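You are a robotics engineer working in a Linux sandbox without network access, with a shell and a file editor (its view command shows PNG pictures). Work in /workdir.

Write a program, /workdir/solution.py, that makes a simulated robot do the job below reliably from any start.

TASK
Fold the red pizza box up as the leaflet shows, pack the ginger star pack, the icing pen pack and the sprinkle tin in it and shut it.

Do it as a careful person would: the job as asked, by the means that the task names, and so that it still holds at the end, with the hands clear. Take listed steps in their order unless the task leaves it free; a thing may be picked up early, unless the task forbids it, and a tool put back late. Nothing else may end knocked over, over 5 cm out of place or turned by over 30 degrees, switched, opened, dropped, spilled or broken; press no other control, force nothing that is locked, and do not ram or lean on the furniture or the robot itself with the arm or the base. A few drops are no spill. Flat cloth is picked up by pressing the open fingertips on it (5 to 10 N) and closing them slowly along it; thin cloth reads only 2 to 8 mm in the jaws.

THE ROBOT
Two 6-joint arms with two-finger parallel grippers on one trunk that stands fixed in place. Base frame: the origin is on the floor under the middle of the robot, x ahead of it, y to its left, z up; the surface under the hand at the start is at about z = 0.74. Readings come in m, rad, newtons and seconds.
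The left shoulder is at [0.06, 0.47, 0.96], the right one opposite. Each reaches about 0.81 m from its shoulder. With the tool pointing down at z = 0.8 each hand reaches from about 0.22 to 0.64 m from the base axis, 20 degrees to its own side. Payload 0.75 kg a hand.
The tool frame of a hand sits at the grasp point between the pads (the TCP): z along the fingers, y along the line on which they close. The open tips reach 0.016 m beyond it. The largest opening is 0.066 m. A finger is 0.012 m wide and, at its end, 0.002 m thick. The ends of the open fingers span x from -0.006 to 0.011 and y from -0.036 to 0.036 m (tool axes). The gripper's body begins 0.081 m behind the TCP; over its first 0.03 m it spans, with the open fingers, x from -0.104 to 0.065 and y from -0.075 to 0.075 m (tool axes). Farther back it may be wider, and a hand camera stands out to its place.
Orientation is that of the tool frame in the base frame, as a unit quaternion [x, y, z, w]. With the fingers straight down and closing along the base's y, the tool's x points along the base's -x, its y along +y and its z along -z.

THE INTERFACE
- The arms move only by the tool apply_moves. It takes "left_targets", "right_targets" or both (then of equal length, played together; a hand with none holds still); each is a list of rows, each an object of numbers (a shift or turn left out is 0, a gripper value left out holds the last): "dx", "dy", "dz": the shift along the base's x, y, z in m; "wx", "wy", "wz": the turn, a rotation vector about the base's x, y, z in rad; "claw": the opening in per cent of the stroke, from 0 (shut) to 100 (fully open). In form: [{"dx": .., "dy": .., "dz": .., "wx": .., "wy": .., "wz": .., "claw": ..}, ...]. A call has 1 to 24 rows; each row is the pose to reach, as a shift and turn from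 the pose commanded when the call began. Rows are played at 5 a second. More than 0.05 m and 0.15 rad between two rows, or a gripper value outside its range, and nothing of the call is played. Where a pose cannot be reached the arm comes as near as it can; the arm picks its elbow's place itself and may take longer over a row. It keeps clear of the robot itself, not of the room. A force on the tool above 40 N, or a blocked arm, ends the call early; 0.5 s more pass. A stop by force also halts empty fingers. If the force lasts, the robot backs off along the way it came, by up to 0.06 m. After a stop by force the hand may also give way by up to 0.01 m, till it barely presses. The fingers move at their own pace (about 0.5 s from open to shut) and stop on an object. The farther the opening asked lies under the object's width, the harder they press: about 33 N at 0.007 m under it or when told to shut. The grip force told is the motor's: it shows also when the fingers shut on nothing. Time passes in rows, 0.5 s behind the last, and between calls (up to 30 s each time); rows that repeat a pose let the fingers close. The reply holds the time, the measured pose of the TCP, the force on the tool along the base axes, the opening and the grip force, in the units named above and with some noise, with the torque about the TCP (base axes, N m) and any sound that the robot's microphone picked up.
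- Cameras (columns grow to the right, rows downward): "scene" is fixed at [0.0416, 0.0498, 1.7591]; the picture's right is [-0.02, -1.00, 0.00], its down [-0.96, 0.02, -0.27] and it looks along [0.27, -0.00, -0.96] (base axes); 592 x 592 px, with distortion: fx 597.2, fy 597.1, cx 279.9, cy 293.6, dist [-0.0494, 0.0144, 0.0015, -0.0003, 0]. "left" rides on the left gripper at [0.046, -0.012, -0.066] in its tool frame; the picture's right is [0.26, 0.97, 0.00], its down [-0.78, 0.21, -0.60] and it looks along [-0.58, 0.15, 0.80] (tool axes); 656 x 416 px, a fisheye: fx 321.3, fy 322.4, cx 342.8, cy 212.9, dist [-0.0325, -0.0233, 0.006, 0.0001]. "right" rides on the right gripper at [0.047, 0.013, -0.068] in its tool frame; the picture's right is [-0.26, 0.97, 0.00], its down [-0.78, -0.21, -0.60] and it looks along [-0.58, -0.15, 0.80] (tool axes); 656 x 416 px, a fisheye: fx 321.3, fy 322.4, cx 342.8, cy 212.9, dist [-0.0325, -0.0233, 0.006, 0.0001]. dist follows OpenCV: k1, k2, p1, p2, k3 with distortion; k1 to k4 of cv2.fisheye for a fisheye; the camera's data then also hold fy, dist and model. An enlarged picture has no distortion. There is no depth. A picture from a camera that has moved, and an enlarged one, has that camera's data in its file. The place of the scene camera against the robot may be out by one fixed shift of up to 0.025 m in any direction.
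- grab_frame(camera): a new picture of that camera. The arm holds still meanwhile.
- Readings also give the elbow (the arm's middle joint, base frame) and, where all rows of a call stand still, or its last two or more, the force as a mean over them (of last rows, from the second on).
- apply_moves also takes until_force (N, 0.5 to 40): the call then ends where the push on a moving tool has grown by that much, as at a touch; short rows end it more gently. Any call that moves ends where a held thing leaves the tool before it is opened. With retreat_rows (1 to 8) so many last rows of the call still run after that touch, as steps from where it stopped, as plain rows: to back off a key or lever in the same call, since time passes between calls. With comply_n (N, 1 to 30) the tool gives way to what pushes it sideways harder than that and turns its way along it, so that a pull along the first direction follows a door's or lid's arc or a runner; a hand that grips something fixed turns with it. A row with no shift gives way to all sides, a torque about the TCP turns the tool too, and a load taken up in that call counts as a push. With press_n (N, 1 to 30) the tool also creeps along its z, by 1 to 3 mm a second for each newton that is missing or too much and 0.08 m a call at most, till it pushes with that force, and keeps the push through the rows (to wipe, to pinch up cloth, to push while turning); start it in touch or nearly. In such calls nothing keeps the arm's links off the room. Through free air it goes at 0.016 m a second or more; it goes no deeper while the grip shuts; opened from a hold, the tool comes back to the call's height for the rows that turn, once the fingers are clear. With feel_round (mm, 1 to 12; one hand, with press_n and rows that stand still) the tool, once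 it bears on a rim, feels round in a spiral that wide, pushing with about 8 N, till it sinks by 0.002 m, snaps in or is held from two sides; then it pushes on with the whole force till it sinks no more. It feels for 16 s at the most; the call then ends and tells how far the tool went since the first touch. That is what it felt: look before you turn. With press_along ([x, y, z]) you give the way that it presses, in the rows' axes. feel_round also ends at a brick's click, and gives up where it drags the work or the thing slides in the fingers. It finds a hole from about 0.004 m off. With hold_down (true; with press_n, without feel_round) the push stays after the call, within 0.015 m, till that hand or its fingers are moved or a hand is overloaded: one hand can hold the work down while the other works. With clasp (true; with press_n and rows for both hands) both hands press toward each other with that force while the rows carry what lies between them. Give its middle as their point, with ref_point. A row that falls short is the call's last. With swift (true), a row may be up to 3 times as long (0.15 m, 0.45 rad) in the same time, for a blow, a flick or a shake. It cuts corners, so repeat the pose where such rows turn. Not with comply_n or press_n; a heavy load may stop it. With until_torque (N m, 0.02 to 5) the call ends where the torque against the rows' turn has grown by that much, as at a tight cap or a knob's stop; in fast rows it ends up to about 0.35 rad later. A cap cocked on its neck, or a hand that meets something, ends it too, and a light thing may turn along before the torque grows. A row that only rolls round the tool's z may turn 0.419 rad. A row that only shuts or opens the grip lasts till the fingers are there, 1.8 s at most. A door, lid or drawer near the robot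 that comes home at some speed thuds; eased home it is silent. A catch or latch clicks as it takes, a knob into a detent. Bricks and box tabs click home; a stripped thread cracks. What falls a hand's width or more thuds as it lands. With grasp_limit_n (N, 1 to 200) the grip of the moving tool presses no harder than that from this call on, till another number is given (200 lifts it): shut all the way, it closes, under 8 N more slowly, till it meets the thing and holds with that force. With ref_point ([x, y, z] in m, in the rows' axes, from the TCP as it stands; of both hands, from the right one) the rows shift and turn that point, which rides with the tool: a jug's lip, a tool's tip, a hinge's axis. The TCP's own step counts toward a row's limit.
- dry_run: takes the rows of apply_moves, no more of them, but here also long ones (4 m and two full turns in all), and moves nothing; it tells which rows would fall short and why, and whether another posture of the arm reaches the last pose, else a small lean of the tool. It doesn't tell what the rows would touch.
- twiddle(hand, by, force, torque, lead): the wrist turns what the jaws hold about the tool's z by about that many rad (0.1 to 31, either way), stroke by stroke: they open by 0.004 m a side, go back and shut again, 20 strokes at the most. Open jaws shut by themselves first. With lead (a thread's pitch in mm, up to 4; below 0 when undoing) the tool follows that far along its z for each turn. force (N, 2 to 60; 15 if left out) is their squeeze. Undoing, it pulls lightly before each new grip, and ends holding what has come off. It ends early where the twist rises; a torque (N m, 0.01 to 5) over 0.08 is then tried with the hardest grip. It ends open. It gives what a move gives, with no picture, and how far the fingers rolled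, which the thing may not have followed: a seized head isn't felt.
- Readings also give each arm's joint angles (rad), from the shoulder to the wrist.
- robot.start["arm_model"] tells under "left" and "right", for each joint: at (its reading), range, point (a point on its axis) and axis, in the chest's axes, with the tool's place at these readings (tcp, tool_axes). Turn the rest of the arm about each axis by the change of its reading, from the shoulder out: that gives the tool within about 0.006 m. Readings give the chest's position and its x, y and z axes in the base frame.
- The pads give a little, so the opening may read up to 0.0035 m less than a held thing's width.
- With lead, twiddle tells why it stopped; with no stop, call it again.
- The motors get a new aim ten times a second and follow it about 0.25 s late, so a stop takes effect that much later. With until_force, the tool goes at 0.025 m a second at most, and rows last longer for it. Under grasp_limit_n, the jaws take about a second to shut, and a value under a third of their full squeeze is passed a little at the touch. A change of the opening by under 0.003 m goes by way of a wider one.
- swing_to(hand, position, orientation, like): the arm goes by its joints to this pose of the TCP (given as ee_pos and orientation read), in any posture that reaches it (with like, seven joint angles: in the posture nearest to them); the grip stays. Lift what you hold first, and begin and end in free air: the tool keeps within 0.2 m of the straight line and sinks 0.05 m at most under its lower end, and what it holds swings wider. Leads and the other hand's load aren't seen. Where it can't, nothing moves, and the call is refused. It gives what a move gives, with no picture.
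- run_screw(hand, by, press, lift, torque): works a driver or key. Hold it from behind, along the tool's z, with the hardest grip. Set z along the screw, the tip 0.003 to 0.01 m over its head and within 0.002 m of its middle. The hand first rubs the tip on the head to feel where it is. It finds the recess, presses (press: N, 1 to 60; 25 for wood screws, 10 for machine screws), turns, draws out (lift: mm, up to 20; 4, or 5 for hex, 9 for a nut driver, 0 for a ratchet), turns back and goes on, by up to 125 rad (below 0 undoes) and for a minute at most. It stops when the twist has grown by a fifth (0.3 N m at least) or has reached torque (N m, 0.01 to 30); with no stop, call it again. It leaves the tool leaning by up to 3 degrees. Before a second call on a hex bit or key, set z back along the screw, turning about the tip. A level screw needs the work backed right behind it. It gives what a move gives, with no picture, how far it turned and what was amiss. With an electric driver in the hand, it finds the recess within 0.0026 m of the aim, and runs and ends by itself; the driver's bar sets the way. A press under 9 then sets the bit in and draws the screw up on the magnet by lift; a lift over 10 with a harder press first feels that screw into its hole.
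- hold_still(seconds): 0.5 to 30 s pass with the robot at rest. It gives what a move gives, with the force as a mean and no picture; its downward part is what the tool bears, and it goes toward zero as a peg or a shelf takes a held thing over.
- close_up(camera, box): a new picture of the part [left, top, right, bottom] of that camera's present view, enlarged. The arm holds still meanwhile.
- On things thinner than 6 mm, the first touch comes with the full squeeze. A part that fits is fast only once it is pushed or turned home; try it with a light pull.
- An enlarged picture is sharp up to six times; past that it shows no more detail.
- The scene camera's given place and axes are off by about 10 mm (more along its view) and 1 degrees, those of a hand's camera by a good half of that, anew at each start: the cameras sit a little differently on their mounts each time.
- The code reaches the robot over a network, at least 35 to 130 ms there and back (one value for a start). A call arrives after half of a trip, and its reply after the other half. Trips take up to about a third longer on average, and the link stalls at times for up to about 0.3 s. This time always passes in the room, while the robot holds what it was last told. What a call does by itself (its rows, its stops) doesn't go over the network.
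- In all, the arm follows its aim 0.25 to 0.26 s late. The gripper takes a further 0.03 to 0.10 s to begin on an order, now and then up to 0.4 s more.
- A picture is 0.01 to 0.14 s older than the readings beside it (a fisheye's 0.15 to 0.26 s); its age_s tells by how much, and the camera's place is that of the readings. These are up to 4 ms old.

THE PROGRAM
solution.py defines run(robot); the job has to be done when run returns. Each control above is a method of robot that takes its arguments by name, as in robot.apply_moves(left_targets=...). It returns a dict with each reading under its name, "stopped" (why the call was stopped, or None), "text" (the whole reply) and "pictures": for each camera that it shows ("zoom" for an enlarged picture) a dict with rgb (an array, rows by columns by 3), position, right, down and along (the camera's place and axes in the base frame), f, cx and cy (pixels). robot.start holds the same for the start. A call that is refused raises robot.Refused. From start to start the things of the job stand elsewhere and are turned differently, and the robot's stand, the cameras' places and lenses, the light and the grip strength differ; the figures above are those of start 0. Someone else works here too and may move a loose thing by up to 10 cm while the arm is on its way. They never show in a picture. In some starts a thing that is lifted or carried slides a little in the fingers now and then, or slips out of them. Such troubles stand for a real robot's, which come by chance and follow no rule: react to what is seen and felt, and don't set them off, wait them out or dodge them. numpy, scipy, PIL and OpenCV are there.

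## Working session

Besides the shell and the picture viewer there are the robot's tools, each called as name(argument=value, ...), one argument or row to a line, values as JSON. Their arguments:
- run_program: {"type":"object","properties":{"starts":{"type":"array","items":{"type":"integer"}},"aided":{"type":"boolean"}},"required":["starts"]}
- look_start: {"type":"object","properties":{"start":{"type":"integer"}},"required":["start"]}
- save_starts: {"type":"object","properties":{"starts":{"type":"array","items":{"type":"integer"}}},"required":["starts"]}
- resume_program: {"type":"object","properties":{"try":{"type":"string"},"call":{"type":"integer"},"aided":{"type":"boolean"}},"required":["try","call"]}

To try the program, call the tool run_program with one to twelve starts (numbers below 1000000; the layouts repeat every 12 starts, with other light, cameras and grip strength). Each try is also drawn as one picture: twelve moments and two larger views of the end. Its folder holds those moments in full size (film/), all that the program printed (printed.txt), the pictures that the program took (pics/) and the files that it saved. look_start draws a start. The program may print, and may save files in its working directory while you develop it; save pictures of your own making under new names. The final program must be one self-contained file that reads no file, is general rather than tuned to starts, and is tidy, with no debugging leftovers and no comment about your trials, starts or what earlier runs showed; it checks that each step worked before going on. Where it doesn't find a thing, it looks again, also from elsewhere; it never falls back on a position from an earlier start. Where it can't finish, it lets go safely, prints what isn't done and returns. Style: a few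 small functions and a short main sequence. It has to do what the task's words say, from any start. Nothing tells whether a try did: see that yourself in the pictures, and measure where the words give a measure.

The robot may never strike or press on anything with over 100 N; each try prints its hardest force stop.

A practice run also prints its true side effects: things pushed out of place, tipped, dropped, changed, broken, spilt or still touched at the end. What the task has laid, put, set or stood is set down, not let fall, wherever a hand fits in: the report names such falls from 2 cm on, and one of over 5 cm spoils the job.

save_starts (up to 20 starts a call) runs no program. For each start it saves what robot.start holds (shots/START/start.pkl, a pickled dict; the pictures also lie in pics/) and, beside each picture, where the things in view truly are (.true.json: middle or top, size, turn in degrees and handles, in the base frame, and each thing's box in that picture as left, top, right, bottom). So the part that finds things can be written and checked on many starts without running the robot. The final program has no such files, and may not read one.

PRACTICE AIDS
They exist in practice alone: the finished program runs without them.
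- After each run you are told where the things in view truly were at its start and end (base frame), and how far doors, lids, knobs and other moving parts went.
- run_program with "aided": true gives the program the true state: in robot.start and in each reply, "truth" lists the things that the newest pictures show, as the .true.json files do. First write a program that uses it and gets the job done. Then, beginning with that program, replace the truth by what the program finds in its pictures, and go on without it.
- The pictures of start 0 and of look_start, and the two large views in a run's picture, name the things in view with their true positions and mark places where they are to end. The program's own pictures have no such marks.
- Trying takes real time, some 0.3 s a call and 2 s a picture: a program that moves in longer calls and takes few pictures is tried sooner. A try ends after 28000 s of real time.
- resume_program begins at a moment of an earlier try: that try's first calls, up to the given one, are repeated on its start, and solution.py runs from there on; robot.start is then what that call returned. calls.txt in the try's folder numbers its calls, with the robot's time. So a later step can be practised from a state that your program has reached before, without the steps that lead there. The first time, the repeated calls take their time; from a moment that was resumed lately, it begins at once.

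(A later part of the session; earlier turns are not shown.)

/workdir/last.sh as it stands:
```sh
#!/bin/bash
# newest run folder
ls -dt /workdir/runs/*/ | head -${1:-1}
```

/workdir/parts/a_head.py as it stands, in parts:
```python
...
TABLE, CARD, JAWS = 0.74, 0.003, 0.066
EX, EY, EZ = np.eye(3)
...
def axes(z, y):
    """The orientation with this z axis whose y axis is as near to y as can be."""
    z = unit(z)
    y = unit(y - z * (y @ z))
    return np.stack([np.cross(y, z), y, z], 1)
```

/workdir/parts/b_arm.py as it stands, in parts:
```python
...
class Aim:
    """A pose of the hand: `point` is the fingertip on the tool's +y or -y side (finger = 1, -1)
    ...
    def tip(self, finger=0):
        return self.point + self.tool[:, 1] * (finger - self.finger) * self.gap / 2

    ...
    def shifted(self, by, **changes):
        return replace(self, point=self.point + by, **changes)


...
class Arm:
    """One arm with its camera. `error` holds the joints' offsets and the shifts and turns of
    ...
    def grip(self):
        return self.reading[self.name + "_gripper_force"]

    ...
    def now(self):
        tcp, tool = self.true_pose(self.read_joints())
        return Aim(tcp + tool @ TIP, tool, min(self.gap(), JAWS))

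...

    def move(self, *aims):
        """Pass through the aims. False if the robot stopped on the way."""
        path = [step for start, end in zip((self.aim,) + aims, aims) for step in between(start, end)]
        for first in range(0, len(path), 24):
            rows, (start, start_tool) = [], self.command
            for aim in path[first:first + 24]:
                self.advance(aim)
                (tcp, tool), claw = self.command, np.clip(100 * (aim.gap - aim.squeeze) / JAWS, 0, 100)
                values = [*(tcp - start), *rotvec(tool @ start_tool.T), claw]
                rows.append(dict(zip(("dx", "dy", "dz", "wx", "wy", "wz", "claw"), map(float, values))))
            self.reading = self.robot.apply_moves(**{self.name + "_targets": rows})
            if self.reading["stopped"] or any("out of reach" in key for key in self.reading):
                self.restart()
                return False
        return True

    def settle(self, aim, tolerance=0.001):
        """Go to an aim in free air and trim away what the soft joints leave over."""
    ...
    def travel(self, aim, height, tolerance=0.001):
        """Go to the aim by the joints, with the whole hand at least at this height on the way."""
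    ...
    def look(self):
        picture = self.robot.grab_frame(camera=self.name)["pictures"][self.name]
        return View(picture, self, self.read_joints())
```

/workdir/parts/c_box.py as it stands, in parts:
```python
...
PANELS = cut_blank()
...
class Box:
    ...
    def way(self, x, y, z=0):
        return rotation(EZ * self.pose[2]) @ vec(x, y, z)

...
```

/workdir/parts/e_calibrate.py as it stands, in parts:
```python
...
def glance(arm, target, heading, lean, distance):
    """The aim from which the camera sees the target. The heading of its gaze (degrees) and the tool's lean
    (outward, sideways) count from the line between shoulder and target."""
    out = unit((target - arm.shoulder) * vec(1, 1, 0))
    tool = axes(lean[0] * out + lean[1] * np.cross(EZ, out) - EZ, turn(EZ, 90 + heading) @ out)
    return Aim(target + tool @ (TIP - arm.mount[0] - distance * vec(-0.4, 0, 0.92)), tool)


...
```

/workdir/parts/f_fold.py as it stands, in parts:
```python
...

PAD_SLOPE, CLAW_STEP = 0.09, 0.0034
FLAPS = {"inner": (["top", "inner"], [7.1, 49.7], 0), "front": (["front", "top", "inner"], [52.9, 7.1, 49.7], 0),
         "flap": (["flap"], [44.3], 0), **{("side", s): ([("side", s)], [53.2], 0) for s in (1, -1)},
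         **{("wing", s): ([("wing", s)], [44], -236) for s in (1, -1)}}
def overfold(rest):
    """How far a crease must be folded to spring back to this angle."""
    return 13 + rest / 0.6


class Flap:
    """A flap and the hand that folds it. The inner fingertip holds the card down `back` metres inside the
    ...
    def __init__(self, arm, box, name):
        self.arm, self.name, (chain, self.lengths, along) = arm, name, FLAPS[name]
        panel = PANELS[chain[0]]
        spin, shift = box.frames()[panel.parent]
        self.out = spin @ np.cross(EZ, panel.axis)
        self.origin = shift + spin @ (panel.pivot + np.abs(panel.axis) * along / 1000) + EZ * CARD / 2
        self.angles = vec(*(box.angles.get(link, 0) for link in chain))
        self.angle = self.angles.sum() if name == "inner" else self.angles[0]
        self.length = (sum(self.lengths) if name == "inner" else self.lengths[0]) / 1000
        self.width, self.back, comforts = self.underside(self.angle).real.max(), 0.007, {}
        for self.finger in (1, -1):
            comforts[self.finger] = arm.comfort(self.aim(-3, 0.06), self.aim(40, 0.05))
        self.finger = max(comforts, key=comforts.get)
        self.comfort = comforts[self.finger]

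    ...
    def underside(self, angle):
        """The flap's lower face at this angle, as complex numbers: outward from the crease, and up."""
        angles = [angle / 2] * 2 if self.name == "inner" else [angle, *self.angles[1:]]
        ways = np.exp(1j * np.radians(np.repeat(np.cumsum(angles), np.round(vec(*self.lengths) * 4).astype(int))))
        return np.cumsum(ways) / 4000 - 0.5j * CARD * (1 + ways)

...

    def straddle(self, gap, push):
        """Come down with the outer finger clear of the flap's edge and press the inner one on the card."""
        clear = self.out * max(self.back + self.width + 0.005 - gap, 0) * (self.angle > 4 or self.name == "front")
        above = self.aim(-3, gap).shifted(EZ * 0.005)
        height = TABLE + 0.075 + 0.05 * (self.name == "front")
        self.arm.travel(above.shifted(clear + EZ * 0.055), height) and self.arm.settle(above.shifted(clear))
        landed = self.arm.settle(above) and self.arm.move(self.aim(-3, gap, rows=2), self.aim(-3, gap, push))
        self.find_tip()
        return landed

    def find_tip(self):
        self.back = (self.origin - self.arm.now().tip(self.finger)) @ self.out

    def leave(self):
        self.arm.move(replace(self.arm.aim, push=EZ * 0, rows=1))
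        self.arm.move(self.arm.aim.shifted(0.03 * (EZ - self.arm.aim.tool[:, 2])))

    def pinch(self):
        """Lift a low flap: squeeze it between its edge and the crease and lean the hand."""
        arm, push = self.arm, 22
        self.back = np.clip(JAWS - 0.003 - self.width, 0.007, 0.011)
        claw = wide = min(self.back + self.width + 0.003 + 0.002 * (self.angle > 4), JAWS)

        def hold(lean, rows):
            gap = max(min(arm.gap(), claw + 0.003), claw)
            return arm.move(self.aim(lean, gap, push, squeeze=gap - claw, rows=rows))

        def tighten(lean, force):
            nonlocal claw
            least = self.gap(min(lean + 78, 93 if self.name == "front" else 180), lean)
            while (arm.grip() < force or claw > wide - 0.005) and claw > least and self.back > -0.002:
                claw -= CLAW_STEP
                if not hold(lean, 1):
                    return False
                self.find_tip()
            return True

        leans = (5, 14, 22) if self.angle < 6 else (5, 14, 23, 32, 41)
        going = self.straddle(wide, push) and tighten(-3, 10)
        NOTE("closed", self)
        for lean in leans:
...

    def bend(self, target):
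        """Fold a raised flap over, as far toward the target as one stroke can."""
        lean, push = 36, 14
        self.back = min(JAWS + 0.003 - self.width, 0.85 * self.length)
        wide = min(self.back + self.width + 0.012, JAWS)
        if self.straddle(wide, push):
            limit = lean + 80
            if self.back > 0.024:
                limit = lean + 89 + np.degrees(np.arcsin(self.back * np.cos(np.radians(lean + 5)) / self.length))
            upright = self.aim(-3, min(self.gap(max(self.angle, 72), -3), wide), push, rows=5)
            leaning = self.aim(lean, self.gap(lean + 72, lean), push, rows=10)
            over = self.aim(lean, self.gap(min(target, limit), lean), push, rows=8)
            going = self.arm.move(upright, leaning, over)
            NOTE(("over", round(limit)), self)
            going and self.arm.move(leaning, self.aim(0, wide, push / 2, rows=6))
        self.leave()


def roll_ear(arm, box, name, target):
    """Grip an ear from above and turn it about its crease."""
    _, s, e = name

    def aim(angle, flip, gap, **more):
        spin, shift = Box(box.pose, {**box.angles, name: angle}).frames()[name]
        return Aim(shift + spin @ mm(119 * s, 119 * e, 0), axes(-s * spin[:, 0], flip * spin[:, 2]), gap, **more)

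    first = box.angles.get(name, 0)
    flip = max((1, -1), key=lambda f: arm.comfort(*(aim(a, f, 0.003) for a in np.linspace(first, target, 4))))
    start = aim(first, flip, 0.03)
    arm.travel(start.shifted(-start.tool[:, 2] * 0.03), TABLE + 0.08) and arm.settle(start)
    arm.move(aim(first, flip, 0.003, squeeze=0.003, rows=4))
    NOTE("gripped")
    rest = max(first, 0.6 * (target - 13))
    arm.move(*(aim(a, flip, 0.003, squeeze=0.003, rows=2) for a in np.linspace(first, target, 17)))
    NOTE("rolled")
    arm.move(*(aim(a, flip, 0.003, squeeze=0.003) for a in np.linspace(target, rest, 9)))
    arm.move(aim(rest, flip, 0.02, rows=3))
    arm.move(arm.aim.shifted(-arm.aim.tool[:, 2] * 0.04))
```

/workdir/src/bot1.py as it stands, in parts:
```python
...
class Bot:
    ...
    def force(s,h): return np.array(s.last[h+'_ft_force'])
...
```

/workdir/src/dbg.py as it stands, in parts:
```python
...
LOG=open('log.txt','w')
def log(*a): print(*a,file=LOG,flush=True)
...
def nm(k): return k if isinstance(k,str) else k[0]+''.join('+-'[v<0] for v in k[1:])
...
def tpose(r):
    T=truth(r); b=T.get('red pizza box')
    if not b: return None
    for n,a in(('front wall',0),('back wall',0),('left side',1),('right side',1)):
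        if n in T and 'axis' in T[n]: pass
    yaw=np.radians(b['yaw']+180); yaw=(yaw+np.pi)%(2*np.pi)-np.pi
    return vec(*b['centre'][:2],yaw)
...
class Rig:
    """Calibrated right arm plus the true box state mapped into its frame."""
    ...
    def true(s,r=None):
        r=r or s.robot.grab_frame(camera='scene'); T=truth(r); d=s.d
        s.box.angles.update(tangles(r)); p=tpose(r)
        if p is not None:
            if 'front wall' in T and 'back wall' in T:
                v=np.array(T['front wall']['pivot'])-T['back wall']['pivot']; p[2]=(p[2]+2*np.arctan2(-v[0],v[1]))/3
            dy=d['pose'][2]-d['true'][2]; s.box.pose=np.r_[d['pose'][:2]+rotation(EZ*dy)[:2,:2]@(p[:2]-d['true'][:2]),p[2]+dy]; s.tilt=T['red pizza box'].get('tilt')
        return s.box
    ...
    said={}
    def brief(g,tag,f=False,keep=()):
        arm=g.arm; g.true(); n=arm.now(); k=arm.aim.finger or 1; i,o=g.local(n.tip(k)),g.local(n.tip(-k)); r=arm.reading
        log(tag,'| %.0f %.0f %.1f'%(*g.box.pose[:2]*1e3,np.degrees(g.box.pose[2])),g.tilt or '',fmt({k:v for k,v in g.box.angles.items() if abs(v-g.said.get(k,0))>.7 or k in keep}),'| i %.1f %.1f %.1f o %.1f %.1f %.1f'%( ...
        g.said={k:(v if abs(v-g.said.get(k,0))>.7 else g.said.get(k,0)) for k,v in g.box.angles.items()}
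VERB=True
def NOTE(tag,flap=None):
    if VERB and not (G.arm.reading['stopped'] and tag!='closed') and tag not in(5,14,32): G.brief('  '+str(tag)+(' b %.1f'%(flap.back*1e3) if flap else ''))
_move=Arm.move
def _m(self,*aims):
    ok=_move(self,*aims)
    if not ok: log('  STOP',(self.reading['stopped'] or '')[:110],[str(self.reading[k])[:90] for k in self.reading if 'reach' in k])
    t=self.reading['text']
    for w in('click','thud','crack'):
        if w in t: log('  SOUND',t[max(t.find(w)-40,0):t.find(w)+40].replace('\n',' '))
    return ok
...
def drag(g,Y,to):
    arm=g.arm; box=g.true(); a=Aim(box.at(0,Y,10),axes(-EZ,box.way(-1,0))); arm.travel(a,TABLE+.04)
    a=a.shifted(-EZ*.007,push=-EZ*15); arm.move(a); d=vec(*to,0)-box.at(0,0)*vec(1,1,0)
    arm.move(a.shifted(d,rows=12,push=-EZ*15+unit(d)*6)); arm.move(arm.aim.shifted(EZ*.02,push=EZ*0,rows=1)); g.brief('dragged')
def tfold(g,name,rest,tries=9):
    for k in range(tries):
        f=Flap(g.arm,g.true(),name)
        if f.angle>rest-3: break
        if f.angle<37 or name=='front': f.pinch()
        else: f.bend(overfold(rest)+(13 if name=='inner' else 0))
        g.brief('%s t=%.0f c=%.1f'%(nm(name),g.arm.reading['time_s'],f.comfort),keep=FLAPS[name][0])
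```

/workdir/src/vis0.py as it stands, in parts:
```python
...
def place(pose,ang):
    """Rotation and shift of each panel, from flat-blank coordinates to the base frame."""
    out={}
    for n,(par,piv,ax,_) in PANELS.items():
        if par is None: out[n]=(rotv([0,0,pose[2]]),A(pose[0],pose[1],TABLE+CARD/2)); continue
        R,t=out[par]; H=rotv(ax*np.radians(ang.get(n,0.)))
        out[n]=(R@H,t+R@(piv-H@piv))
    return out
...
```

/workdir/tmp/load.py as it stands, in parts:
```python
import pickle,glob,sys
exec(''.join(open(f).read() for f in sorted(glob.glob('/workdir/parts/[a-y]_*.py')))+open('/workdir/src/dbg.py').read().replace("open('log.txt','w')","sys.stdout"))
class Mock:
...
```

```bash
cd /workdir
python3 - <<'E'
s=open('parts/b_arm.py').read()
s=s.replace('''    def move(self, *aims):
        """Pass through the aims. False if the robot stopped on the way."""
''','''    def move(self, *aims, press=0):
        """Pass through the aims, pressing down with this force. False if the robot stopped on the way."""
        options = {"press_n": press, "press_along": [0, 0, -1]} if press else {}
''').replace('''apply_moves(**{self.name + "_targets": rows})''','''apply_moves(**{self.name + "_targets": rows}, **options)''')
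open('parts/b_arm.py','w').write(s)
s=open('parts/f_fold.py').read()
s=s.replace('''FLAPS = {"inner": (["top", "inner"], [7.1, 49.7], 0), "front": (["front", "top", "inner"], [52.9, 7.1, 49.7], 0),
         "flap": (["flap"], [44.3], 0), **''','''FLAPS = {"inner": (["inner"], [49.7], 0), "roll": (["top", "inner"], [7.1, 49.7], 0),
         "front": (["front", "top", "inner"], [52.9, 7.1, 49.7], 0), "flap": (["flap"], [44.3], 0),
         **''')
s=s.replace('name == "inner"','name == "roll"').replace("angles = [angle / 2] * 2 if","angles = self.angles + (angle - self.angle) / 2 if")
old=s[s.index('    def straddle'):s.index('    def bend')]
new='''    def straddle(self, gap, push):
        """Come down with the outer finger clear of the flap's edge and press the inner one on the card."""
        clear = self.out * max(self.back + self.width + 0.005 - gap, 0) * (self.angle > 4 or self.name == "front")
        above = self.aim(-3, gap).shifted(EZ * 0.005)
        height = TABLE + 0.075 + 0.05 * (self.name == "front")
        self.arm.travel(above.shifted(clear + EZ * 0.06), height, 0.003)
        if clear.any():
            self.arm.move(above.shifted(clear))
        landed = self.arm.settle(above) and self.arm.move(self.aim(-3, gap, rows=2), self.aim(-3, gap, push))
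        self.find_tip()
        return landed

    def find_tip(self):
        self.back = (self.origin - self.arm.now().tip(self.finger)) @ self.out

    def leave(self):
        aim = replace(self.arm.aim, push=EZ * 0, rows=1)
        self.arm.move(aim, aim.shifted(0.03 * (EZ - aim.tool[:, 2])))

    def pinch(self):
        """Lift a low flap: squeeze it between its edge and the crease and lean the hand."""
        arm, push, flat = self.arm, PUSH, self.angle < 4 and self.name != "front"
        self.back = np.clip(JAWS - 0.003 - self.width, 0.007, 0.009 if self.name == "inner" else 0.011)
        claw = wide = min(self.back + self.width + 0.005 - 0.002 * flat, JAWS)

        def hold(lean, rows):
            gap = max(min(arm.gap(), claw + 0.003), claw)
            return arm.move(self.aim(lean, gap, push, squeeze=gap - claw, rows=rows), press=PRESS)

        def tighten(lean, force):
            nonlocal claw
            least = self.gap(min(lean + 78, 93 if self.name == "front" else 180), lean)
            if self.angle < 25 and lean < 0:
                least = self.gap(self.angle, lean) - self.back + 0.002
            while (arm.grip() < force or claw > wide - 0.005) and claw > least:
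                claw -= CLAW_STEP
                still = replace(arm.aim, squeeze=arm.aim.gap - claw, rows=1)
                if not (arm.move(still, press=PRESS) if self.angle < 25 and lean < 0 else hold(lean, 1)):
                    return False
                NOTE('   step')
            self.find_tip()
            return True

        leans = (10, 23) if flat else (10, 23, 32, 41)
        going = self.straddle(wide, push) and hold(-3, 3) and tighten(-3, 10)
        NOTE("closed", self)
        for lean in leans:
            going = going and hold(lean, 8 if lean < 30 else 6) and (flat or tighten(lean, 6))
            NOTE(lean, self)
        if going:
            gap = arm.gap()
            arm.move(self.aim(leans[-1] / 2, gap, 14, squeeze=gap - claw, rows=4),
                     self.aim(leans[-1] / 2 - 3, wide, 3, rows=4))
        self.leave()

'''
s=s.replace(old,new)
open('parts/f_fold.py','w').write(s)
s=open('src/dbg.py').read()
s=s.replace("def _m(self,*aims):\n    ok=_move(self,*aims)","T0=time.time()\ndef _m(self,*aims,**k):\n    ok=_move(self,*aims,**k)")
s=s.replace("        if f.angle>rest-3: break\n","        if f.angle>rest-3: break\n").replace("13 if name=='inner'","13 if name=='roll'")
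s=s.replace("'%s t=%.0f c=%.1f'%(nm(name),g.arm.reading['time_s'],f.comfort)","'%s t=%.0f/%.0f c=%.1f'%(nm(name),g.arm.reading['time_s'],time.time()-T0,f.comfort)")
old=s[s.index("def NOTE("):s.index("_move=Arm.move")]
s=s.replace(old,"""def NOTE(tag,flap=None):
    if tag=='   step':
        if VERB>1: log('    step w %.1f G %.1f F %s'%(G.arm.gap()*1e3,G.arm.grip(),np.round(G.arm.reading['right_ft_force']))) if G.arm.grip()>3 else 0
    elif VERB and not (G.arm.reading['stopped'] and tag!='closed') and tag not in(10,32): G.brief('  '+str(tag)+(' b %.1f F %s'%(flap.back*1e3,np.round(G.arm.reading['right_ft_force']).astype(int)) if flap else ''))
""")
open('src/dbg.py','w').write(s)
E
cat > src/y3.py <<'E'
PUSH,PRESS=18,18
def run(robot):
    global VERB; VERB=2
    g=Rig(robot,'9'); arm=g.arm
    for n in [('wing',-1),('wing',1)]: tfold(g,n,92,6); VERB=1
    tfold(g,'flap',80,5)
    drag(g,-110,(.42,-.2)); drag(g,-60,(.42,-.24))
    tfold(g,'inner',25,4); tfold(g,'roll',85,5); tfold(g,'front',45,3)
E
./mk.sh src/y3.py
```

```text
(no output)
```

run_program(
  starts=[9],
  aided=true,
)

```text
start 9: the program ran to its end; ended at 820 s after 670 calls; force stops 1, the hardest at 40 N; side effects: none; picture: runs/038_start9/film.png
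truly, at the start (base frame, m): red pizza box middle [0.419, 0.004, 0.741], turned -177.0 degrees; ginger star pack middle [0.592, 0.305, 0.753], turned -8.0 degrees; red pizza box inside top [0.419, 0.002, 0.743], turned -177.0 degrees; icing pen pack middle [0.437, 0.298, 0.75], turned -64.0 degrees; sprinkle tin middle [0.333, 0.263, 0.753], turned -107.0 degrees; red pizza box right back ear middle [0.317, -0.115, 0.741], turned to 0.0 degrees (shut 90.0, open 0.0); red pizza box right side middle [0.311, -0.002, 0.741], turned to -0.0 degrees (shut 90.0, open 0.0); red pizza box back wall middle [0.425, -0.109, 0.741], turned to -0.0 degrees (shut 90.0, open 0.0); red pizza box inner wall middle [0.409, 0.176, 0.741], turned to -0.0 degrees (shut 90.0, open 0.0); red pizza box right lid wing middle [0.334, -0.226, 0.741], turned to 0.0 degrees (shut 90.0, open 0.0); red pizza box right front ear middle [0.305, 0.11, 0.741], turned to -0.0 degrees (shut 90.0, open 0.0); red pizza box lid middle [0.431, -0.217, 0.741], turned to 0.0 degrees (shut 90.0, open 0.0); red pizza box wall top middle [0.411, 0.147, 0.741], turned to -0.0 degrees (shut 90.0, open 0.0); red pizza box front wall middle [0.412, 0.117, 0.741], turned to -0.0 degrees (shut 90.0, open 0.0); red pizza box left back ear middle [0.533, -0.103, 0.741], turned to 0.0 degrees (shut 90.0, open 0.0); red pizza box left side middle [0.527, 0.01, 0.741], turned to -0.0 degrees (shut 90.0, open 0.0)
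truly, at the end (base frame, m): red pizza box middle [0.425, -0.297, 0.742], turned -174.0 degrees; ginger star pack middle [0.592, 0.305, 0.753], turned -8.0 degrees; red pizza box inside top [0.425, -0.298, 0.743], turned -174.0 degrees; icing pen pack middle [0.437, 0.298, 0.75], turned -64.0 degrees; sprinkle tin middle [0.333, 0.263, 0.753], turned -107.0 degrees; red pizza box inner wall middle [0.413, -0.175, 0.789], turned to 92.6 degrees (shut 90.0, open 0.0); red pizza box wall top middle [0.411, -0.16, 0.767], turned to 11.6 degrees (shut 90.0, open 0.0); red pizza box front wall middle [0.414, -0.187, 0.753], turned to 26.4 degrees (shut 90.0, open 0.0); red pizza box left front ear middle [0.521, -0.174, 0.742], turned to 0.6 degrees (shut 90.0, open 0.0); red pizza box right front ear middle [0.306, -0.196, 0.742], turned to 0.7 degrees (shut 90.0, open 0.0); red pizza box left side middle [0.533, -0.286, 0.742], turned to 0.4 degrees (shut 90.0, open 0.0); red pizza box right side middle [0.317, -0.308, 0.742], turned to 0.5 degrees (shut 90.0, open 0.0); red pizza box back wall middle [0.437, -0.409, 0.742], turned to -0.1 degrees (shut 90.0, open 0.0); red pizza box left back ear middle [0.544, -0.398, 0.742], turned to 0.1 degrees (shut 90.0, open 0.0); red pizza box right back ear middle [0.329, -0.42, 0.742], turned to 0.1 degrees (shut 90.0, open 0.0); red pizza box lid middle [0.448, -0.517, 0.741], turned to 0.1 degrees (shut 90.0, open 0.0)
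truly, parts that move: red pizza box right back ear turns from 90 (shut) to 0 (open) degrees: 0 at the start, 0 to 0.3 on the way, 0.1 at the end; red pizza box right side turns from 90 (shut) to 0 (open) degrees: -0 at the start, -0 to 0.5 on the way, 0.5 at the end; red pizza box back wall turns from 90 (shut) to 0 (open) degrees: -0 at the start, -0.4 to 0.3 on the way, -0.1 at the end; red pizza box inner wall turns from 90 (shut) to 0 (open) degrees: -0 at the start, -0 to 154.9 on the way, 92.6 at the end; red pizza box right lid wing turns from 90 (shut) to 0 (open) degrees: 0 at the start, 0 to 159.8 on the way, 87.1 at the end; red pizza box right front ear turns from 90 (shut) to 0 (open) degrees: -0 at the start, -0 to 0.7 on the way, 0.7 at the end; red pizza box lid turns from 90 (shut) to 0 (open) degrees: 0 at the start, -0.3 to 0.3 on the way, 0.1 at the end; red pizza box wall top turns from 90 (shut) to 0 (open) degrees: -0 at the start, -0.2 to 25.7 on the way, 11.6 at the end
```

```bash
cd /workdir; ./last.sh; cat $(./last.sh)/log.txt
```

```text
/workdir/runs/038_start9/
    step w 56.0 G 5.0 F [-2. -1. 20.]
    step w 55.0 G 12.9 F [-3. -1. 18.]
  closed b 9.2 F [-3 -1 18] | 422 1 3.1   | i -67.1 -234.5 2.5 o -122.0 -234.5 -0.1 w 55.0 G 12.9  
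  23 b 9.2 F [-7 -3 18] | 422 1 3.1  wing-=7 | i -67.4 -234.4 3.0 o -113.3 -234.6 21.8 w 49.6 G 0.0  
wing- t=21/20 c=1.2 | 423 1 3.3  wing-=7 | i -64.5 -233.3 64.4 o -122.1 -233.4 72.6 w 58.2 G 0.1  
    step w 56.4 G 9.1 F [-4. -1. 20.]
    step w 55.0 G 16.6 F [-5. -1. 19.]
  closed b 10.1 F [-5 -1 19] | 422 1 3.1   | i -65.3 -236.6 2.5 o -120.3 -236.9 -0.0 w 55.0 G 16.6  
    step w 48.2 G 5.6 F [-11.  -2.  18.]
    step w 44.1 G 3.6 F [-12.  -3.  18.]
    step w 40.8 G 5.6 F [-12.  -4.  20.]
    step w 40.7 G 16.0 F [-14.  -5.  23.]
  23 b 6.2 F [-14  -5  23] | 426 3 4.1  wing-=32 | i -77.5 -237.0 3.6 o -114.9 -237.0 19.7 w 40.7 G 16.0  
  41 b 6.7 F [-11  -4  20] | 426 3 5.1  wing-=49 | i -81.1 -235.5 4.6 o -112.2 -235.1 30.9 w 40.7 G 15.6  
wing- t=52/58 c=1.2 | 431 3 4.3  wing-=20 | i -72.9 -235.4 66.3 o -130.4 -234.5 84.4 w 60.3 G 0.0  
    step w 55.2 G 3.1 F [ 0.  2. 18.]
    step w 49.4 G 5.4 F [-2.  1. 22.]
    step w 48.2 G 12.1 F [-1.  2. 19.]
  closed b 6.1 F [-1  2 19] | 430 2 4.1   | i -69.2 -237.1 2.6 o -117.3 -236.9 -0.0 w 48.2 G 12.1  
    step w 43.0 G 7.9 F [-11.  -4.  19.]
  23 b 3.4 F [-11  -4  19] | 430 2 4.1  wing-=52 | i -71.9 -236.9 3.0 o -111.5 -237.1 19.9 w 43.0 G 7.9  
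    step w 38.7 G 3.5 F [-12.  -5.  18.]
    step w 37.4 G 12.5 F [-14.  -6.  21.]
  41 b 1.1 F [-11  -5  20] | 431 3 5.1  wing-=66 | i -79.4 -236.8 4.4 o -107.4 -236.5 28.1 w 36.6 G 9.1  
wing- t=83/89 c=1.0 | 435 3 4.9  wing-=32 | i -72.4 -235.3 66.8 o -127.3 -234.4 83.7 w 57.4 G 0.1  
  closed b 7.6 F [-9 -4 20] | 435 3 4.1  wing-=74 | i -66.5 -237.8 2.2 o -83.2 -238.0 1.4 w 16.7 G 0.4  
  23 b 7.2 F [-11  -3  20] | 435 3 5.1  wing-=103 | i -71.1 -236.5 2.9 o -82.2 -236.6 7.5 w 12.0 G 0.1  
  41 b 7.2 F [-12  -4  19] | 435 3 5.1  wing-=123 | i -71.0 -236.6 3.8 o -77.7 -236.6 9.4 w 8.7 G 0.0  
wing- t=122/127 c=1.0 | 439 4 5.9  wing-=67 | i -68.2 -236.5 65.4 o -119.7 -235.7 81.2 w 53.9 G 0.1  
  ('over', 165) b 37.1 F [-16  -5  21] | 441 6 6.1  wing-=160 | i -45.5 -236.6 3.3 o -55.3 -236.7 10.5 w 12.2 G 0.0  
wing- t=139/144 c=0.9 | 445 5 6.1  wing-=84 | i -47.1 -236.1 61.6 o -112.8 -236.1 61.5 w 65.7 G 0.1  
  ('over', 165) b 37.8 F [-14  -6  20] | 447 6 6.1  wing-=160 | i -44.7 -236.5 3.5 o -54.4 -236.7 10.6 w 12.1 G 0.2  
wing- t=159/162 c=0.8 | 452 6 6.1  wing-=88 | i -47.3 -236.4 62.4 o -103.3 -236.8 62.2 w 56.0 G 0.0  
  closed b 6.9 F [ 7  1 20] | 452 6 6.1  wing+=1 | i 70.4 -235.2 2.3 o 121.1 -235.3 -0.4 w 50.8 G 11.3  
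  23 b 6.9 F [ 7  2 19] | 452 6 6.1  wing+=30 | i 70.8 -235.3 2.9 o 116.3 -235.7 22.1 w 49.4 G 6.1  
wing+ t=190/188 c=0.1 | 452 6 6.1  wing+=11 | i 65.1 -235.1 54.5 o 122.6 -235.1 63.1 w 58.2 G 0.0  
  STOP stopped in row 1 (right hand): the held thing left the tool; the commanded pose is now the measured one []
  closed b 11.3 F [-5 -2  2] | 449 7 5.1  wing+=7 | i 82.0 -233.9 3.1 o 124.8 -233.2 0.9 w 42.9 G 0.3  
wing+ t=206/203 c=0.1 | 449 7 5.1  wing+=8 | i 90.7 -232.0 74.6 o 133.4 -231.2 73.5 w 42.7 G 0.1  
  closed b 1.8 F [-3 -1 20] | 448 8 5.1  wing+=10 | i 76.4 -236.4 2.3 o 120.1 -236.7 -0.2 w 43.8 G 3.2  
  23 b 1.1 F [ 6  1 20] | 448 8 5.1  wing+=34 | i 77.1 -236.4 3.0 o 116.0 -236.8 19.3 w 42.2 G 10.1  
  41 b 0.7 F [ 3  0 19] | 448 8 5.1  wing+=53 | i 77.5 -235.7 3.7 o 109.0 -236.5 31.1 w 41.7 G 12.4  
wing+ t=236/232 c=0.2 | 448 8 5.1  wing+=21 | i 68.5 -237.5 55.3 o 125.0 -237.5 73.0 w 59.2 G 0.1  
  closed b 2.1 F [ 0 -2 17] | 449 8 5.1  wing+=24 | i 74.2 -235.9 2.3 o 119.6 -236.2 0.2 w 45.5 G 0.0  
  23 b 0.9 F [ 5  1 20] | 449 8 5.1  wing+=48 | i 75.4 -235.9 3.1 o 111.7 -236.4 18.4 w 39.4 G 6.2  
  41 b -0.8 F [-1 -2 23] | 449 8 5.1  wing+=66 | i 77.1 -235.1 4.0 o 105.1 -236.1 28.7 w 37.4 G 19.0  
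wing+ t=267/265 c=0.3 | 449 8 5.1  wing+=31 | i 68.8 -236.1 54.1 o 123.5 -236.3 71.4 w 57.3 G 0.2  
  closed b 8.0 F [ 8  2 19] | 450 9 5.1  wing+=71 | i 68.2 -237.4 2.2 o 86.6 -237.6 1.2 w 18.4 G 3.8  
  23 b 7.3 F [ 4  1 20] | 450 9 5.1  wing+=102 | i 68.9 -237.1 3.1 o 81.3 -237.5 8.2 w 13.4 G 0.0  
  41 b 6.9 F [-1 -2 23] | 450 9 5.1  wing+=122 | i 69.3 -237.1 3.9 o 76.3 -237.3 9.9 w 9.2 G 0.1  
wing+ t=306/301 c=0.2 | 449 10 5.1  flap=1 wing+=67 | i 60.9 -238.8 59.7 o 113.0 -239.2 75.8 w 54.6 G 0.0  
  ('over', 165) b 37.3 F [ 6  2 10] | 441 9 2.1  wing+=126 | i 60.4 -234.0 3.9 o 71.4 -233.7 11.9 w 13.6 G 1.3  
wing+ t=328/319 c=0.2 | 438 10 2.1  wing+=70 | i 63.2 -232.5 63.5 o 128.8 -228.9 63.3 w 65.7 G 0.0  
  closed b 9.6 F [-1 -4 19] | 438 9 1.9   | i 1.8 -292.1 2.2 o 2.0 -347.0 -0.5 w 55.0 G 10.4  
  23 b 9.6 F [-3 -8 20] | 439 9 2.1  flap=32 | i -0.5 -292.6 3.1 o -0.9 -341.5 23.3 w 52.9 G 4.5  
flap t=348/337 c=1.1 | 439 11 2.1  flap=12 | i -0.9 -290.2 63.2 o -0.8 -347.5 72.0 w 58.0 G 0.1  
  closed b 8.2 F [-1 -5 18] | 439 9 2.1   | i -0.5 -292.5 2.3 o -0.6 -345.1 -0.3 w 52.7 G 11.8  
  23 b 7.9 F [-2 -7 18] | 440 9 1.7  flap=16 | i 0.2 -292.8 3.0 o 0.1 -302.3 6.9 w 10.3 G 0.1  
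  41 b 7.8 F [-2 -8 18] | 440 10 2.1   | i -2.0 -293.8 3.7 o -2.1 -301.1 9.6 w 9.3 G 0.0  
flap t=388/370 c=1.1 | 439 18 1.3  flap=16 | i 3.1 -292.8 65.2 o 4.0 -349.3 83.1 w 59.3 G 0.0  
  closed b 6.9 F [-2 -2 16] | 439 17 1.3   | i 0.9 -294.8 2.2 o 0.8 -343.9 -0.4 w 49.1 G 10.9  
  23 b 4.7 F [-4 -8 21] | 439 17 1.3  flap=46 | i 1.2 -297.0 3.1 o 0.5 -338.5 20.3 w 44.9 G 8.0  
  41 b 0.4 F [ -4 -10  22] | 439 19 1.3  flap=62 | i 0.6 -303.3 4.9 o 0.1 -332.4 29.5 w 38.2 G 9.2  
flap t=418/398 c=1.1 | 438 21 1.1  flap=31 | i 3.0 -297.2 65.0 o 3.2 -353.1 83.0 w 58.7 G 0.1  
  closed b 12.0 F [-4 -5 18] | 439 25 1.1  flap=70 | i -2.1 -294.7 2.2 o -2.1 -312.6 1.1 w 18.0 G 0.9  
  23 b 11.6 F [-4 -8 19] | 439 25 1.1  flap=96 | i -2.1 -295.1 2.8 o -2.4 -310.3 8.9 w 16.4 G 0.1  
  41 b 11.7 F [-3 -9 20] | 439 25 1.1  flap=117 | i -2.2 -295.0 3.5 o -2.4 -304.6 11.4 w 12.4 G 0.2  
flap t=456/434 c=1.1 | 438 33 1.3  flap=63 | i -0.8 -293.5 65.9 o -1.0 -346.0 82.6 w 55.1 G 0.1  
  ('over', 165) b 37.5 F [ -6 -11  21] | 439 32 1.1  flap=141 | i 0.7 -270.2 3.6 o 0.3 -287.0 15.6 w 20.7 G 0.1  
flap t=475/450 c=1.0 | 439 40 1.1  flap=73 | i -1.0 -272.2 61.4 o -1.1 -338.2 61.2 w 66.1 G 0.1  
dragged | 425 -157 2.3  flap=72 | i -40.1 -156.9 22.5 o 25.8 -158.7 22.7 w 65.9 G 0.0  
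dragged | 418 -238 3.1   | i -33.2 -66.4 22.4 o 32.2 -67.7 22.1 w 65.5 G 0.1  
  closed b 3.4 F [-4 -2 18] | 418 -237 3.1   | i 0.5 142.2 2.6 o 0.6 196.8 -0.2 w 54.7 G 10.4  
  23 b 3.4 F [ 3  6 19] | 419 -238 3.1  inner=16 top=11 | i -0.4 143.4 3.3 o -0.7 193.3 24.1 w 54.1 G 7.9  
inner t=529/494 c=0.8 | 419 -238 3.1  inner=1 | i -1.6 139.3 56.8 o -1.5 199.9 65.7 w 61.3 G 0.1  
  closed b 3.4 F [ 2  7 19] | 419 -237 3.1   | i -0.0 142.2 2.3 o -0.0 197.2 -0.4 w 55.1 G 13.3  
  23 b 3.4 F [ 3  7 18] | 419 -237 3.3  inner=21 top=8 | i 0.3 142.9 3.0 o -0.1 192.8 23.9 w 54.1 G 14.6  
inner t=549/513 c=0.8 | 419 -239 3.3  inner=5 | i -0.3 138.1 54.7 o -0.2 199.3 63.5 w 61.8 G 0.0  
  closed b 0.3 F [ 2  4 19] | 419 -236 3.3   | i 1.0 143.3 2.5 o 1.0 196.6 -0.2 w 53.4 G 10.0  
  23 b -0.2 F [ 3  6 20] | 419 -236 3.3  inner=23 top=9 | i 1.1 143.8 3.1 o 0.4 192.3 23.2 w 52.5 G 7.0  
  41 b -2.4 F [ 1  6 23] | 419 -238 3.3  inner=46 top=3 | i 1.5 147.9 4.5 o 0.1 184.2 35.7 w 47.8 G 18.7  
inner t=577/539 c=0.8 | 419 -241 3.3  inner=20 | i -1.4 140.8 57.8 o -1.4 202.2 76.8 w 64.2 G 0.1  
  closed b 4.2 F [ 2  7 20] | 419 -239 3.3   | i 0.7 140.4 2.6 o 0.9 191.2 0.1 w 50.8 G 11.5  
  23 b 1.3 F [ 0  5 18] | 419 -240 3.3  inner=46 top=4 | i 1.4 144.3 3.1 o 0.5 186.9 21.0 w 46.2 G 6.3  
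  41 b -0.0 F [ 0  4 23] | 419 -242 3.3  inner=65 top=1 | i 1.7 147.6 4.2 o 0.5 180.1 31.7 w 42.6 G 6.1  
inner t=606/567 c=0.8 | 419 -244 3.1  inner=30 | i -0.9 141.6 59.4 o -1.2 199.6 77.7 w 60.9 G 0.1  
  closed b 8.0 F [ 1  6 20] | 419 -242 3.3  inner=66 top=11 | i 1.8 129.5 2.6 o 1.7 152.1 1.5 w 22.6 G 1.9  
  23 b 7.0 F [ 2  6 18] | 419 -242 3.1  inner=94 top=13 | i 1.4 130.5 3.0 o 0.8 148.1 10.3 w 19.1 G 0.2  
  41 b 7.2 F [ 4  7 20] | 419 -242 3.1  inner=111 top=12 | i 1.3 130.3 4.3 o 0.9 143.3 15.2 w 17.0 G 0.0  
roll t=645/605 c=0.9 | 420 -246 3.1  inner=59 top=1 | i -1.5 124.9 60.0 o -1.8 187.9 79.3 w 65.9 G 0.0  
  ('over', 154) b 36.1 F [ 2  5 21] | 420 -247 3.9  inner=134 top=10 | i 1.6 107.0 3.8 o 1.5 127.4 18.5 w 25.2 G 0.0  
roll t=666/624 c=0.9 | 421 -252 4.1  inner=69 top=1 | i 1.6 107.6 60.3 o 2.9 173.4 59.7 w 65.8 G 0.0  
  ('over', 160) b 43.7 F [ 2  6 15] | 421 -256 4.6  inner=140 top=10 | i -0.4 103.6 3.7 o -0.7 123.6 18.0 w 24.6 G 0.1  
roll t=684/640 c=1.0 | 422 -261 4.6  inner=75 top=1 | i 0.6 105.4 63.3 o 1.1 171.4 63.2 w 66.1 G 0.1  
  ('over', 165) b 48.2 F [ 5  6 15] | 422 -264 5.3  inner=148 top=9 | i -0.9 98.0 3.9 o -1.0 116.4 17.0 w 22.7 G 0.0  
roll t=702/657 c=1.1 | 423 -269 5.1  inner=80 top=2 | i 0.8 99.5 63.4 o 1.6 164.9 63.2 w 65.4 G 0.0  
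  ('over', 166) b 49.3 F [ 4  8 15] | 423 -274 6.1  inner=149 top=8 | i 1.0 98.5 3.8 o 0.9 116.4 16.6 w 22.0 G 0.2  
roll t=724/674 c=1.1 | 424 -280 6.1  inner=84 top=2 | i 2.4 99.5 63.5 o 3.6 165.0 63.3 w 65.6 G 0.1  
  closed b 4.5 F [-1  1 19] | 426 -283 6.1   | i -3.5 85.3 2.4 o -3.5 148.6 -0.4 w 63.3 G 2.7  
  23 b 0.4 F [ 1  4 20] | 426 -284 5.9  inner=154 top=24 | i -2.8 90.4 3.0 o -3.1 100.1 7.1 w 10.6 G 0.1  
  41 b 0.7 F [ 3  6 21] | 426 -284 5.9  top=21 | i -2.8 90.1 3.6 o -3.0 97.2 9.6 w 9.3 G 0.1  
front t=762/711 c=1.2 | 427 -288 5.9  inner=92 top=12 | i -3.8 86.3 62.1 o -4.3 149.2 82.1 w 66.0 G 0.0  
  closed b 6.4 F [ 1  5 19] | 427 -291 5.3   | i -0.7 83.2 2.4 o -0.6 147.8 -0.4 w 64.6 G 6.2  
  23 b 2.0 F [ 2  7 17] | 427 -293 5.9  inner=94 top=16 front=24 | i 0.6 89.6 3.7 o 0.2 142.4 25.6 w 57.2 G 6.1  
  41 b 2.3 F [ 2  5 21] | 428 -293 5.9  inner=97 top=20 front=41 | i -0.4 89.3 4.6 o -1.1 132.5 41.1 w 56.6 G 18.9  
  STOP stopped in row 2 (right hand): the force on the tool passed its limit at 40 N (the readings are from after the []
front t=787/738 c=1.2 | 428 -295 5.9  inner=93 top=11 front=16 | i 2.4 120.5 104.8 o 3.9 70.2 62.0 w 66.3 G 0.1  
  closed b 2.1 F [ 1  5 19] | 428 -295 5.9   | i -0.2 84.5 2.5 o -0.0 142.3 -0.3 w 57.9 G 7.4  
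  23 b -1.7 F [ 1  7 20] | 429 -296 5.9  front=42 | i -0.7 89.4 3.8 o -1.5 137.3 23.8 w 51.9 G 10.6  
  41 b -0.9 F [ 2  7 21] | 429 -296 6.1  top=12 front=60 | i -0.7 88.6 4.6 o -1.7 128.3 37.7 w 51.7 G 14.8  
front t=820/771 c=1.2 | 429 -299 6.1  inner=93 top=12 front=26 | i -0.8 82.2 62.3 o -0.6 144.9 81.5 w 65.6 G 0.1  
```

```bash
cd /workdir
python3 - <<'E'
s=open('parts/f_fold.py').read()
s=s.replace('''FLAPS = {"inner": (["inner"], [49.7], 0), "roll": (["top", "inner"], [7.1, 49.7], 0),
         "front": (["front", "top", "inner"], [52.9, 7.1, 49.7], 0), "flap": (["flap"], [44.3], 0),
         **''','''FLAPS = {"roll": (["top", "inner"], [7.1, 49.7], 0), "front": (["front", "top", "inner"], [52.9, 7.1, 49.7], 0),
         "flap": (["flap"], [44.3], 0), **''')
s=s.replace("PAD_SLOPE, CLAW_STEP = 0.09, 0.0034","PAD_SLOPE, CLAW_STEP, HOLD = 0.09, 0.0034, 18")
old=s[s.index('    def straddle'):s.index('def roll_ear')]
new='''    def press(self, *aims):
        return self.arm.move(*aims, press=HOLD)

    def straddle(self, gap):
        """Come down with the outer finger clear of the flap's edge and press the inner one on the card."""
        clear = self.out * max(self.back + self.width + 0.005 - gap, 0) * (self.angle > 4 or self.name == "front")
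        above, height = self.aim(-3, gap).shifted(EZ * 0.005), self.underside(self.angle).imag.max() + 0.015
        self.arm.travel(above.shifted(clear + EZ * height), TABLE + max(height, 0.075), 0.01)
        if clear.any():
            self.arm.move(above.shifted(clear))
        landed = self.arm.settle(above) and self.arm.move(self.aim(-3, gap), self.aim(-3, gap, HOLD))
        self.find_tip()
        return landed

    def find_tip(self):
        self.back = (self.origin - self.arm.now().tip(self.finger)) @ self.out

    def leave(self, *aims):
        last = replace(aims[-1] if aims else self.arm.aim, push=EZ * 0, rows=1)
        self.arm.move(*aims, last, last.shifted(0.03 * (EZ - last.tool[:, 2])))

    def pinch(self):
        """Lift a low flap: squeeze it between its edge and the crease and lean the hand."""
        arm = self.arm
        self.back = np.clip(JAWS - 0.003 - self.width, 0.006, 0.008 + 0.0002 * self.angle)
        wide = min(self.back + self.width + (0.005 if self.angle > 4 else 0.003), JAWS)
        least = self.gap(self.angle, -3) - self.back + 0.002
        going, claw = self.straddle(wide), wide - CLAW_STEP
        while going and claw > least - 0.007 and (arm.grip() < 9 and arm.gap() > least or arm.grip() < 4):
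            going = self.press(replace(arm.aim, squeeze=arm.aim.gap - claw, rows=2))
            claw -= CLAW_STEP
        claw, first = arm.aim.gap - arm.aim.squeeze, arm.gap()
        self.find_tip()
        NOTE("closed", self)

        def hold(lean, rows):
            gap = np.clip(arm.gap(), claw, claw + 0.003)
            return self.press(self.aim(lean, gap, HOLD, squeeze=gap - claw, rows=rows))

        for lean in (12, 23, 32, 41):
            going = going and hold(lean, 7)
            for _ in range(2):
                if going and arm.grip() < 6:
                    claw -= CLAW_STEP
                    going = hold(lean, 1)
            going = going and (arm.grip() > 2 or self.angle > 22)
            NOTE(lean, self)
        self.leave(*[self.aim(22, first, 12, squeeze=0.002, rows=4), self.aim(17, wide, 3, rows=4)] * going)

    def bend(self, target):
        """Fold a raised flap over, as far toward the target as one stroke can."""
        self.back = min(JAWS + 0.003 - self.width, 0.85 * self.length)
        if self.name == "front":
            self.back = min(self.back, 0.012)
        wide, lean = min(self.back + self.width + 0.012, JAWS), 38
        if not self.straddle(wide):
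            return self.leave()
        limit = lean + 80
        if self.back > 0.016:
            limit = lean + 90 + np.degrees(np.arcsin(self.back * np.cos(np.radians(lean + 5)) / self.length))
        upright = self.aim(-3, min(self.gap(min(target - 40, 72), -3), wide), HOLD, rows=6)
        leaning = self.aim(lean, self.gap(min(target, lean + 72), lean), HOLD, rows=10)
        going = self.press(upright, leaning, self.aim(lean, self.gap(min(target, limit), lean), HOLD, rows=6))
        NOTE(("over", round(limit)), self)
        self.leave(*[replace(leaning, push=-EZ * 8, rows=3), self.aim(10, wide, 4, rows=5)] * going)

    def roll_over(self):
        """Push the inner wall over the ears and down, and squeeze it against the front wall."""
        front, top, inner = self.angles
        self.back = 0

        def at(angles, reach, gap=None, **more):
            ways = np.exp(1j * np.radians(np.cumsum(angles)))
            tip = ways @ (0.0529, 0.0071, reach - 0.5j * CARD) - 0.5j * CARD
            return self.aim(0, gap or 0.002 - tip.real, **more).shifted(self.out * tip.real + EZ * tip.imag)

        start = at(self.angles, 0.03, JAWS)
        self.arm.travel(start.shifted(EZ * 0.012 + self.out * 0.004), TABLE + 0.11)
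        NOTE("start", self)
        spare = max(95 - top - inner, 10)
        for t in (0.35, 0.7, 1):
            self.arm.move(at((front + (92 - front) * t, top + spare * t, inner), 0.03 + 0.004 * t, JAWS, rows=4))
            NOTE(("up", t), self)
        self.arm.move(at((90, 90, 25), 0.034, 0.06, rows=4))
        NOTE("down", self)
        for inner in (35, 55, 75, 90):
            self.arm.move(at((90, 90, inner), 0.034, rows=4, push=-EZ * 4))
            NOTE(("in", inner), self)
        self.arm.move(replace(self.arm.aim, squeeze=0.008, rows=4))
        NOTE("squeezed", self)
        self.arm.move(self.arm.aim.shifted(-EZ * 0.003, push=-EZ * 15, rows=3))
        NOTE("pushed", self)
        self.arm.move(replace(self.arm.aim, point=self.arm.aim.tip(), finger=0, gap=0.03, squeeze=0, push=EZ * 0))
        NOTE("opened", self)
        self.leave()


'''
s=s.replace(old,new)
s=s.replace('''    arm.travel(start.shifted(-start.tool[:, 2] * 0.03), TABLE + 0.08) and''','''    arm.travel(start.shifted(-start.tool[:, 2] * 0.03), TABLE + 0.08, 0.01) and''')
s=s.replace('''    arm.move(aim(first, flip, 0.003, squeeze=0.003, rows=4))
    NOTE("gripped")
    rest = max(first, 0.6 * (target - 13))
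    arm.move(*(aim(a, flip, 0.003, squeeze=0.003, rows=2) for a in np.linspace(first, target, 17)))
    NOTE("rolled")
    arm.move(*(aim(a, flip, 0.003, squeeze=0.003) for a in np.linspace(target, rest, 9)))
    arm.move(aim(rest, flip, 0.02, rows=3))
    arm.move(arm.aim.shifted(-arm.aim.tool[:, 2] * 0.04))
''','''    rest = max(first, 0.6 * (target - 13))
    turns = np.r_[np.linspace(first, target, 31), np.linspace(target, rest, 14)]
    arm.move(aim(first, flip, 0.003, squeeze=0.003, rows=4), *(aim(a, flip, 0.003, squeeze=0.003) for a in turns))
    free = replace(arm.aim, gap=0.02, squeeze=0, rows=3)
    arm.move(free, free.shifted(-free.tool[:, 2] * 0.04, rows=1))
''')
open('parts/f_fold.py','w').write(s)
s=open('src/dbg.py').read()
s=s.replace("if f.angle<37 or name=='front': f.pinch()","if f.angle<30: f.pinch()").replace("f.bend(overfold(rest)+(13 if name=='roll' else 0))","f.bend(94 if name=='front' else overfold(rest+4)+(13 if name=='roll' else 0))")
s=s.replace("f=Flap(g.arm,g.true(),name)","f=Flap(g.arm,g.box,name)").replace("if f.angle>rest-3: break","if f.angle>rest: break")
s=s.replace("""    if tag=='   step':""","""    if VERB==0:
        if flap and not G.arm.reading['stopped']: print(' %s:%.0f/%.0f'%(tag,G.arm.gap()*1e3,G.arm.grip()),end='',file=LOG)
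    elif tag=='   step':""")
s=s.replace("g.brief('%s t=%.0f/%.0f c=%.1f'%(nm(name),g.arm.reading['time_s'],time.time()-T0,f.comfort),keep=FLAPS[name][0])","g.brief(' => %s t=%.0f/%.0f c=%.1f'%(nm(name),g.arm.reading['time_s'],time.time()-T0,f.comfort),keep=FLAPS[name][0],tips=False)")
s=s.replace("def brief(g,tag,f=False,keep=()):","def brief(g,tag,f=False,keep=(),tips=True):")
s=s.replace("'| i %.1f %.1f %.1f o %.1f %.1f %.1f'%(*i,*o),'w %.1f G %.1f'%(arm.gap()*1e3,arm.grip()),","('| i %.1f %.1f %.1f o %.1f %.1f %.1f'%(*i,*o)+' w %.1f G %.1f'%(arm.gap()*1e3,arm.grip()))*tips,")
s+='''
def which(robot):
    for n in(9,10):
        if np.allclose(pickle.load(open(f'/workdir/shots/{n}/start.pkl','rb'))['right_ee_pos'],robot.start['right_ee_pos'],atol=.003): return str(n)
    return 'x'
'''
open('src/dbg.py','w').write(s)
E
cat > src/y4.py <<'E'
def run(robot):
    global VERB; VERB=0
    g=Rig(robot,which(robot)); arm=g.arm
    drag(g,-200,(.42,-.26)); log('truth in move reply',tpose(arm.reading),g.box.pose,list(arm.reading['pictures'])); drag(g,-100,(.41,-.25))
    for s in (-1,1): tfold(g,('side',s),70)
    for e in (-1,1):
        for s in(-1,1):
            roll_ear(arm,g.box,('ear',s,e),160); g.brief('ear t=%.0f'%arm.reading['time_s'],tips=False)
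    tfold(g,'roll',75,7); tfold(g,'front',38,6)
    VERB=1; Flap(arm,g.box,'front').roll_over(); g.brief('rolled')
    arm.travel(glance(arm,g.box.at(0,60),30,(.3,0),.22),TABLE+.12,.01); arm.look()
    a=Aim(g.box.at(0,82,62),axes(-EZ,g.box.way(-1,0)),0); arm.travel(a,TABLE+.12); arm.move(a.shifted(-EZ*.006,push=-EZ*15),press=15); g.brief('pressed')
    arm.move(a.shifted(EZ*.05)); g.brief('end',keep=PANELS)
E
./mk.sh src/y4.py
```

```text
(no output)
```

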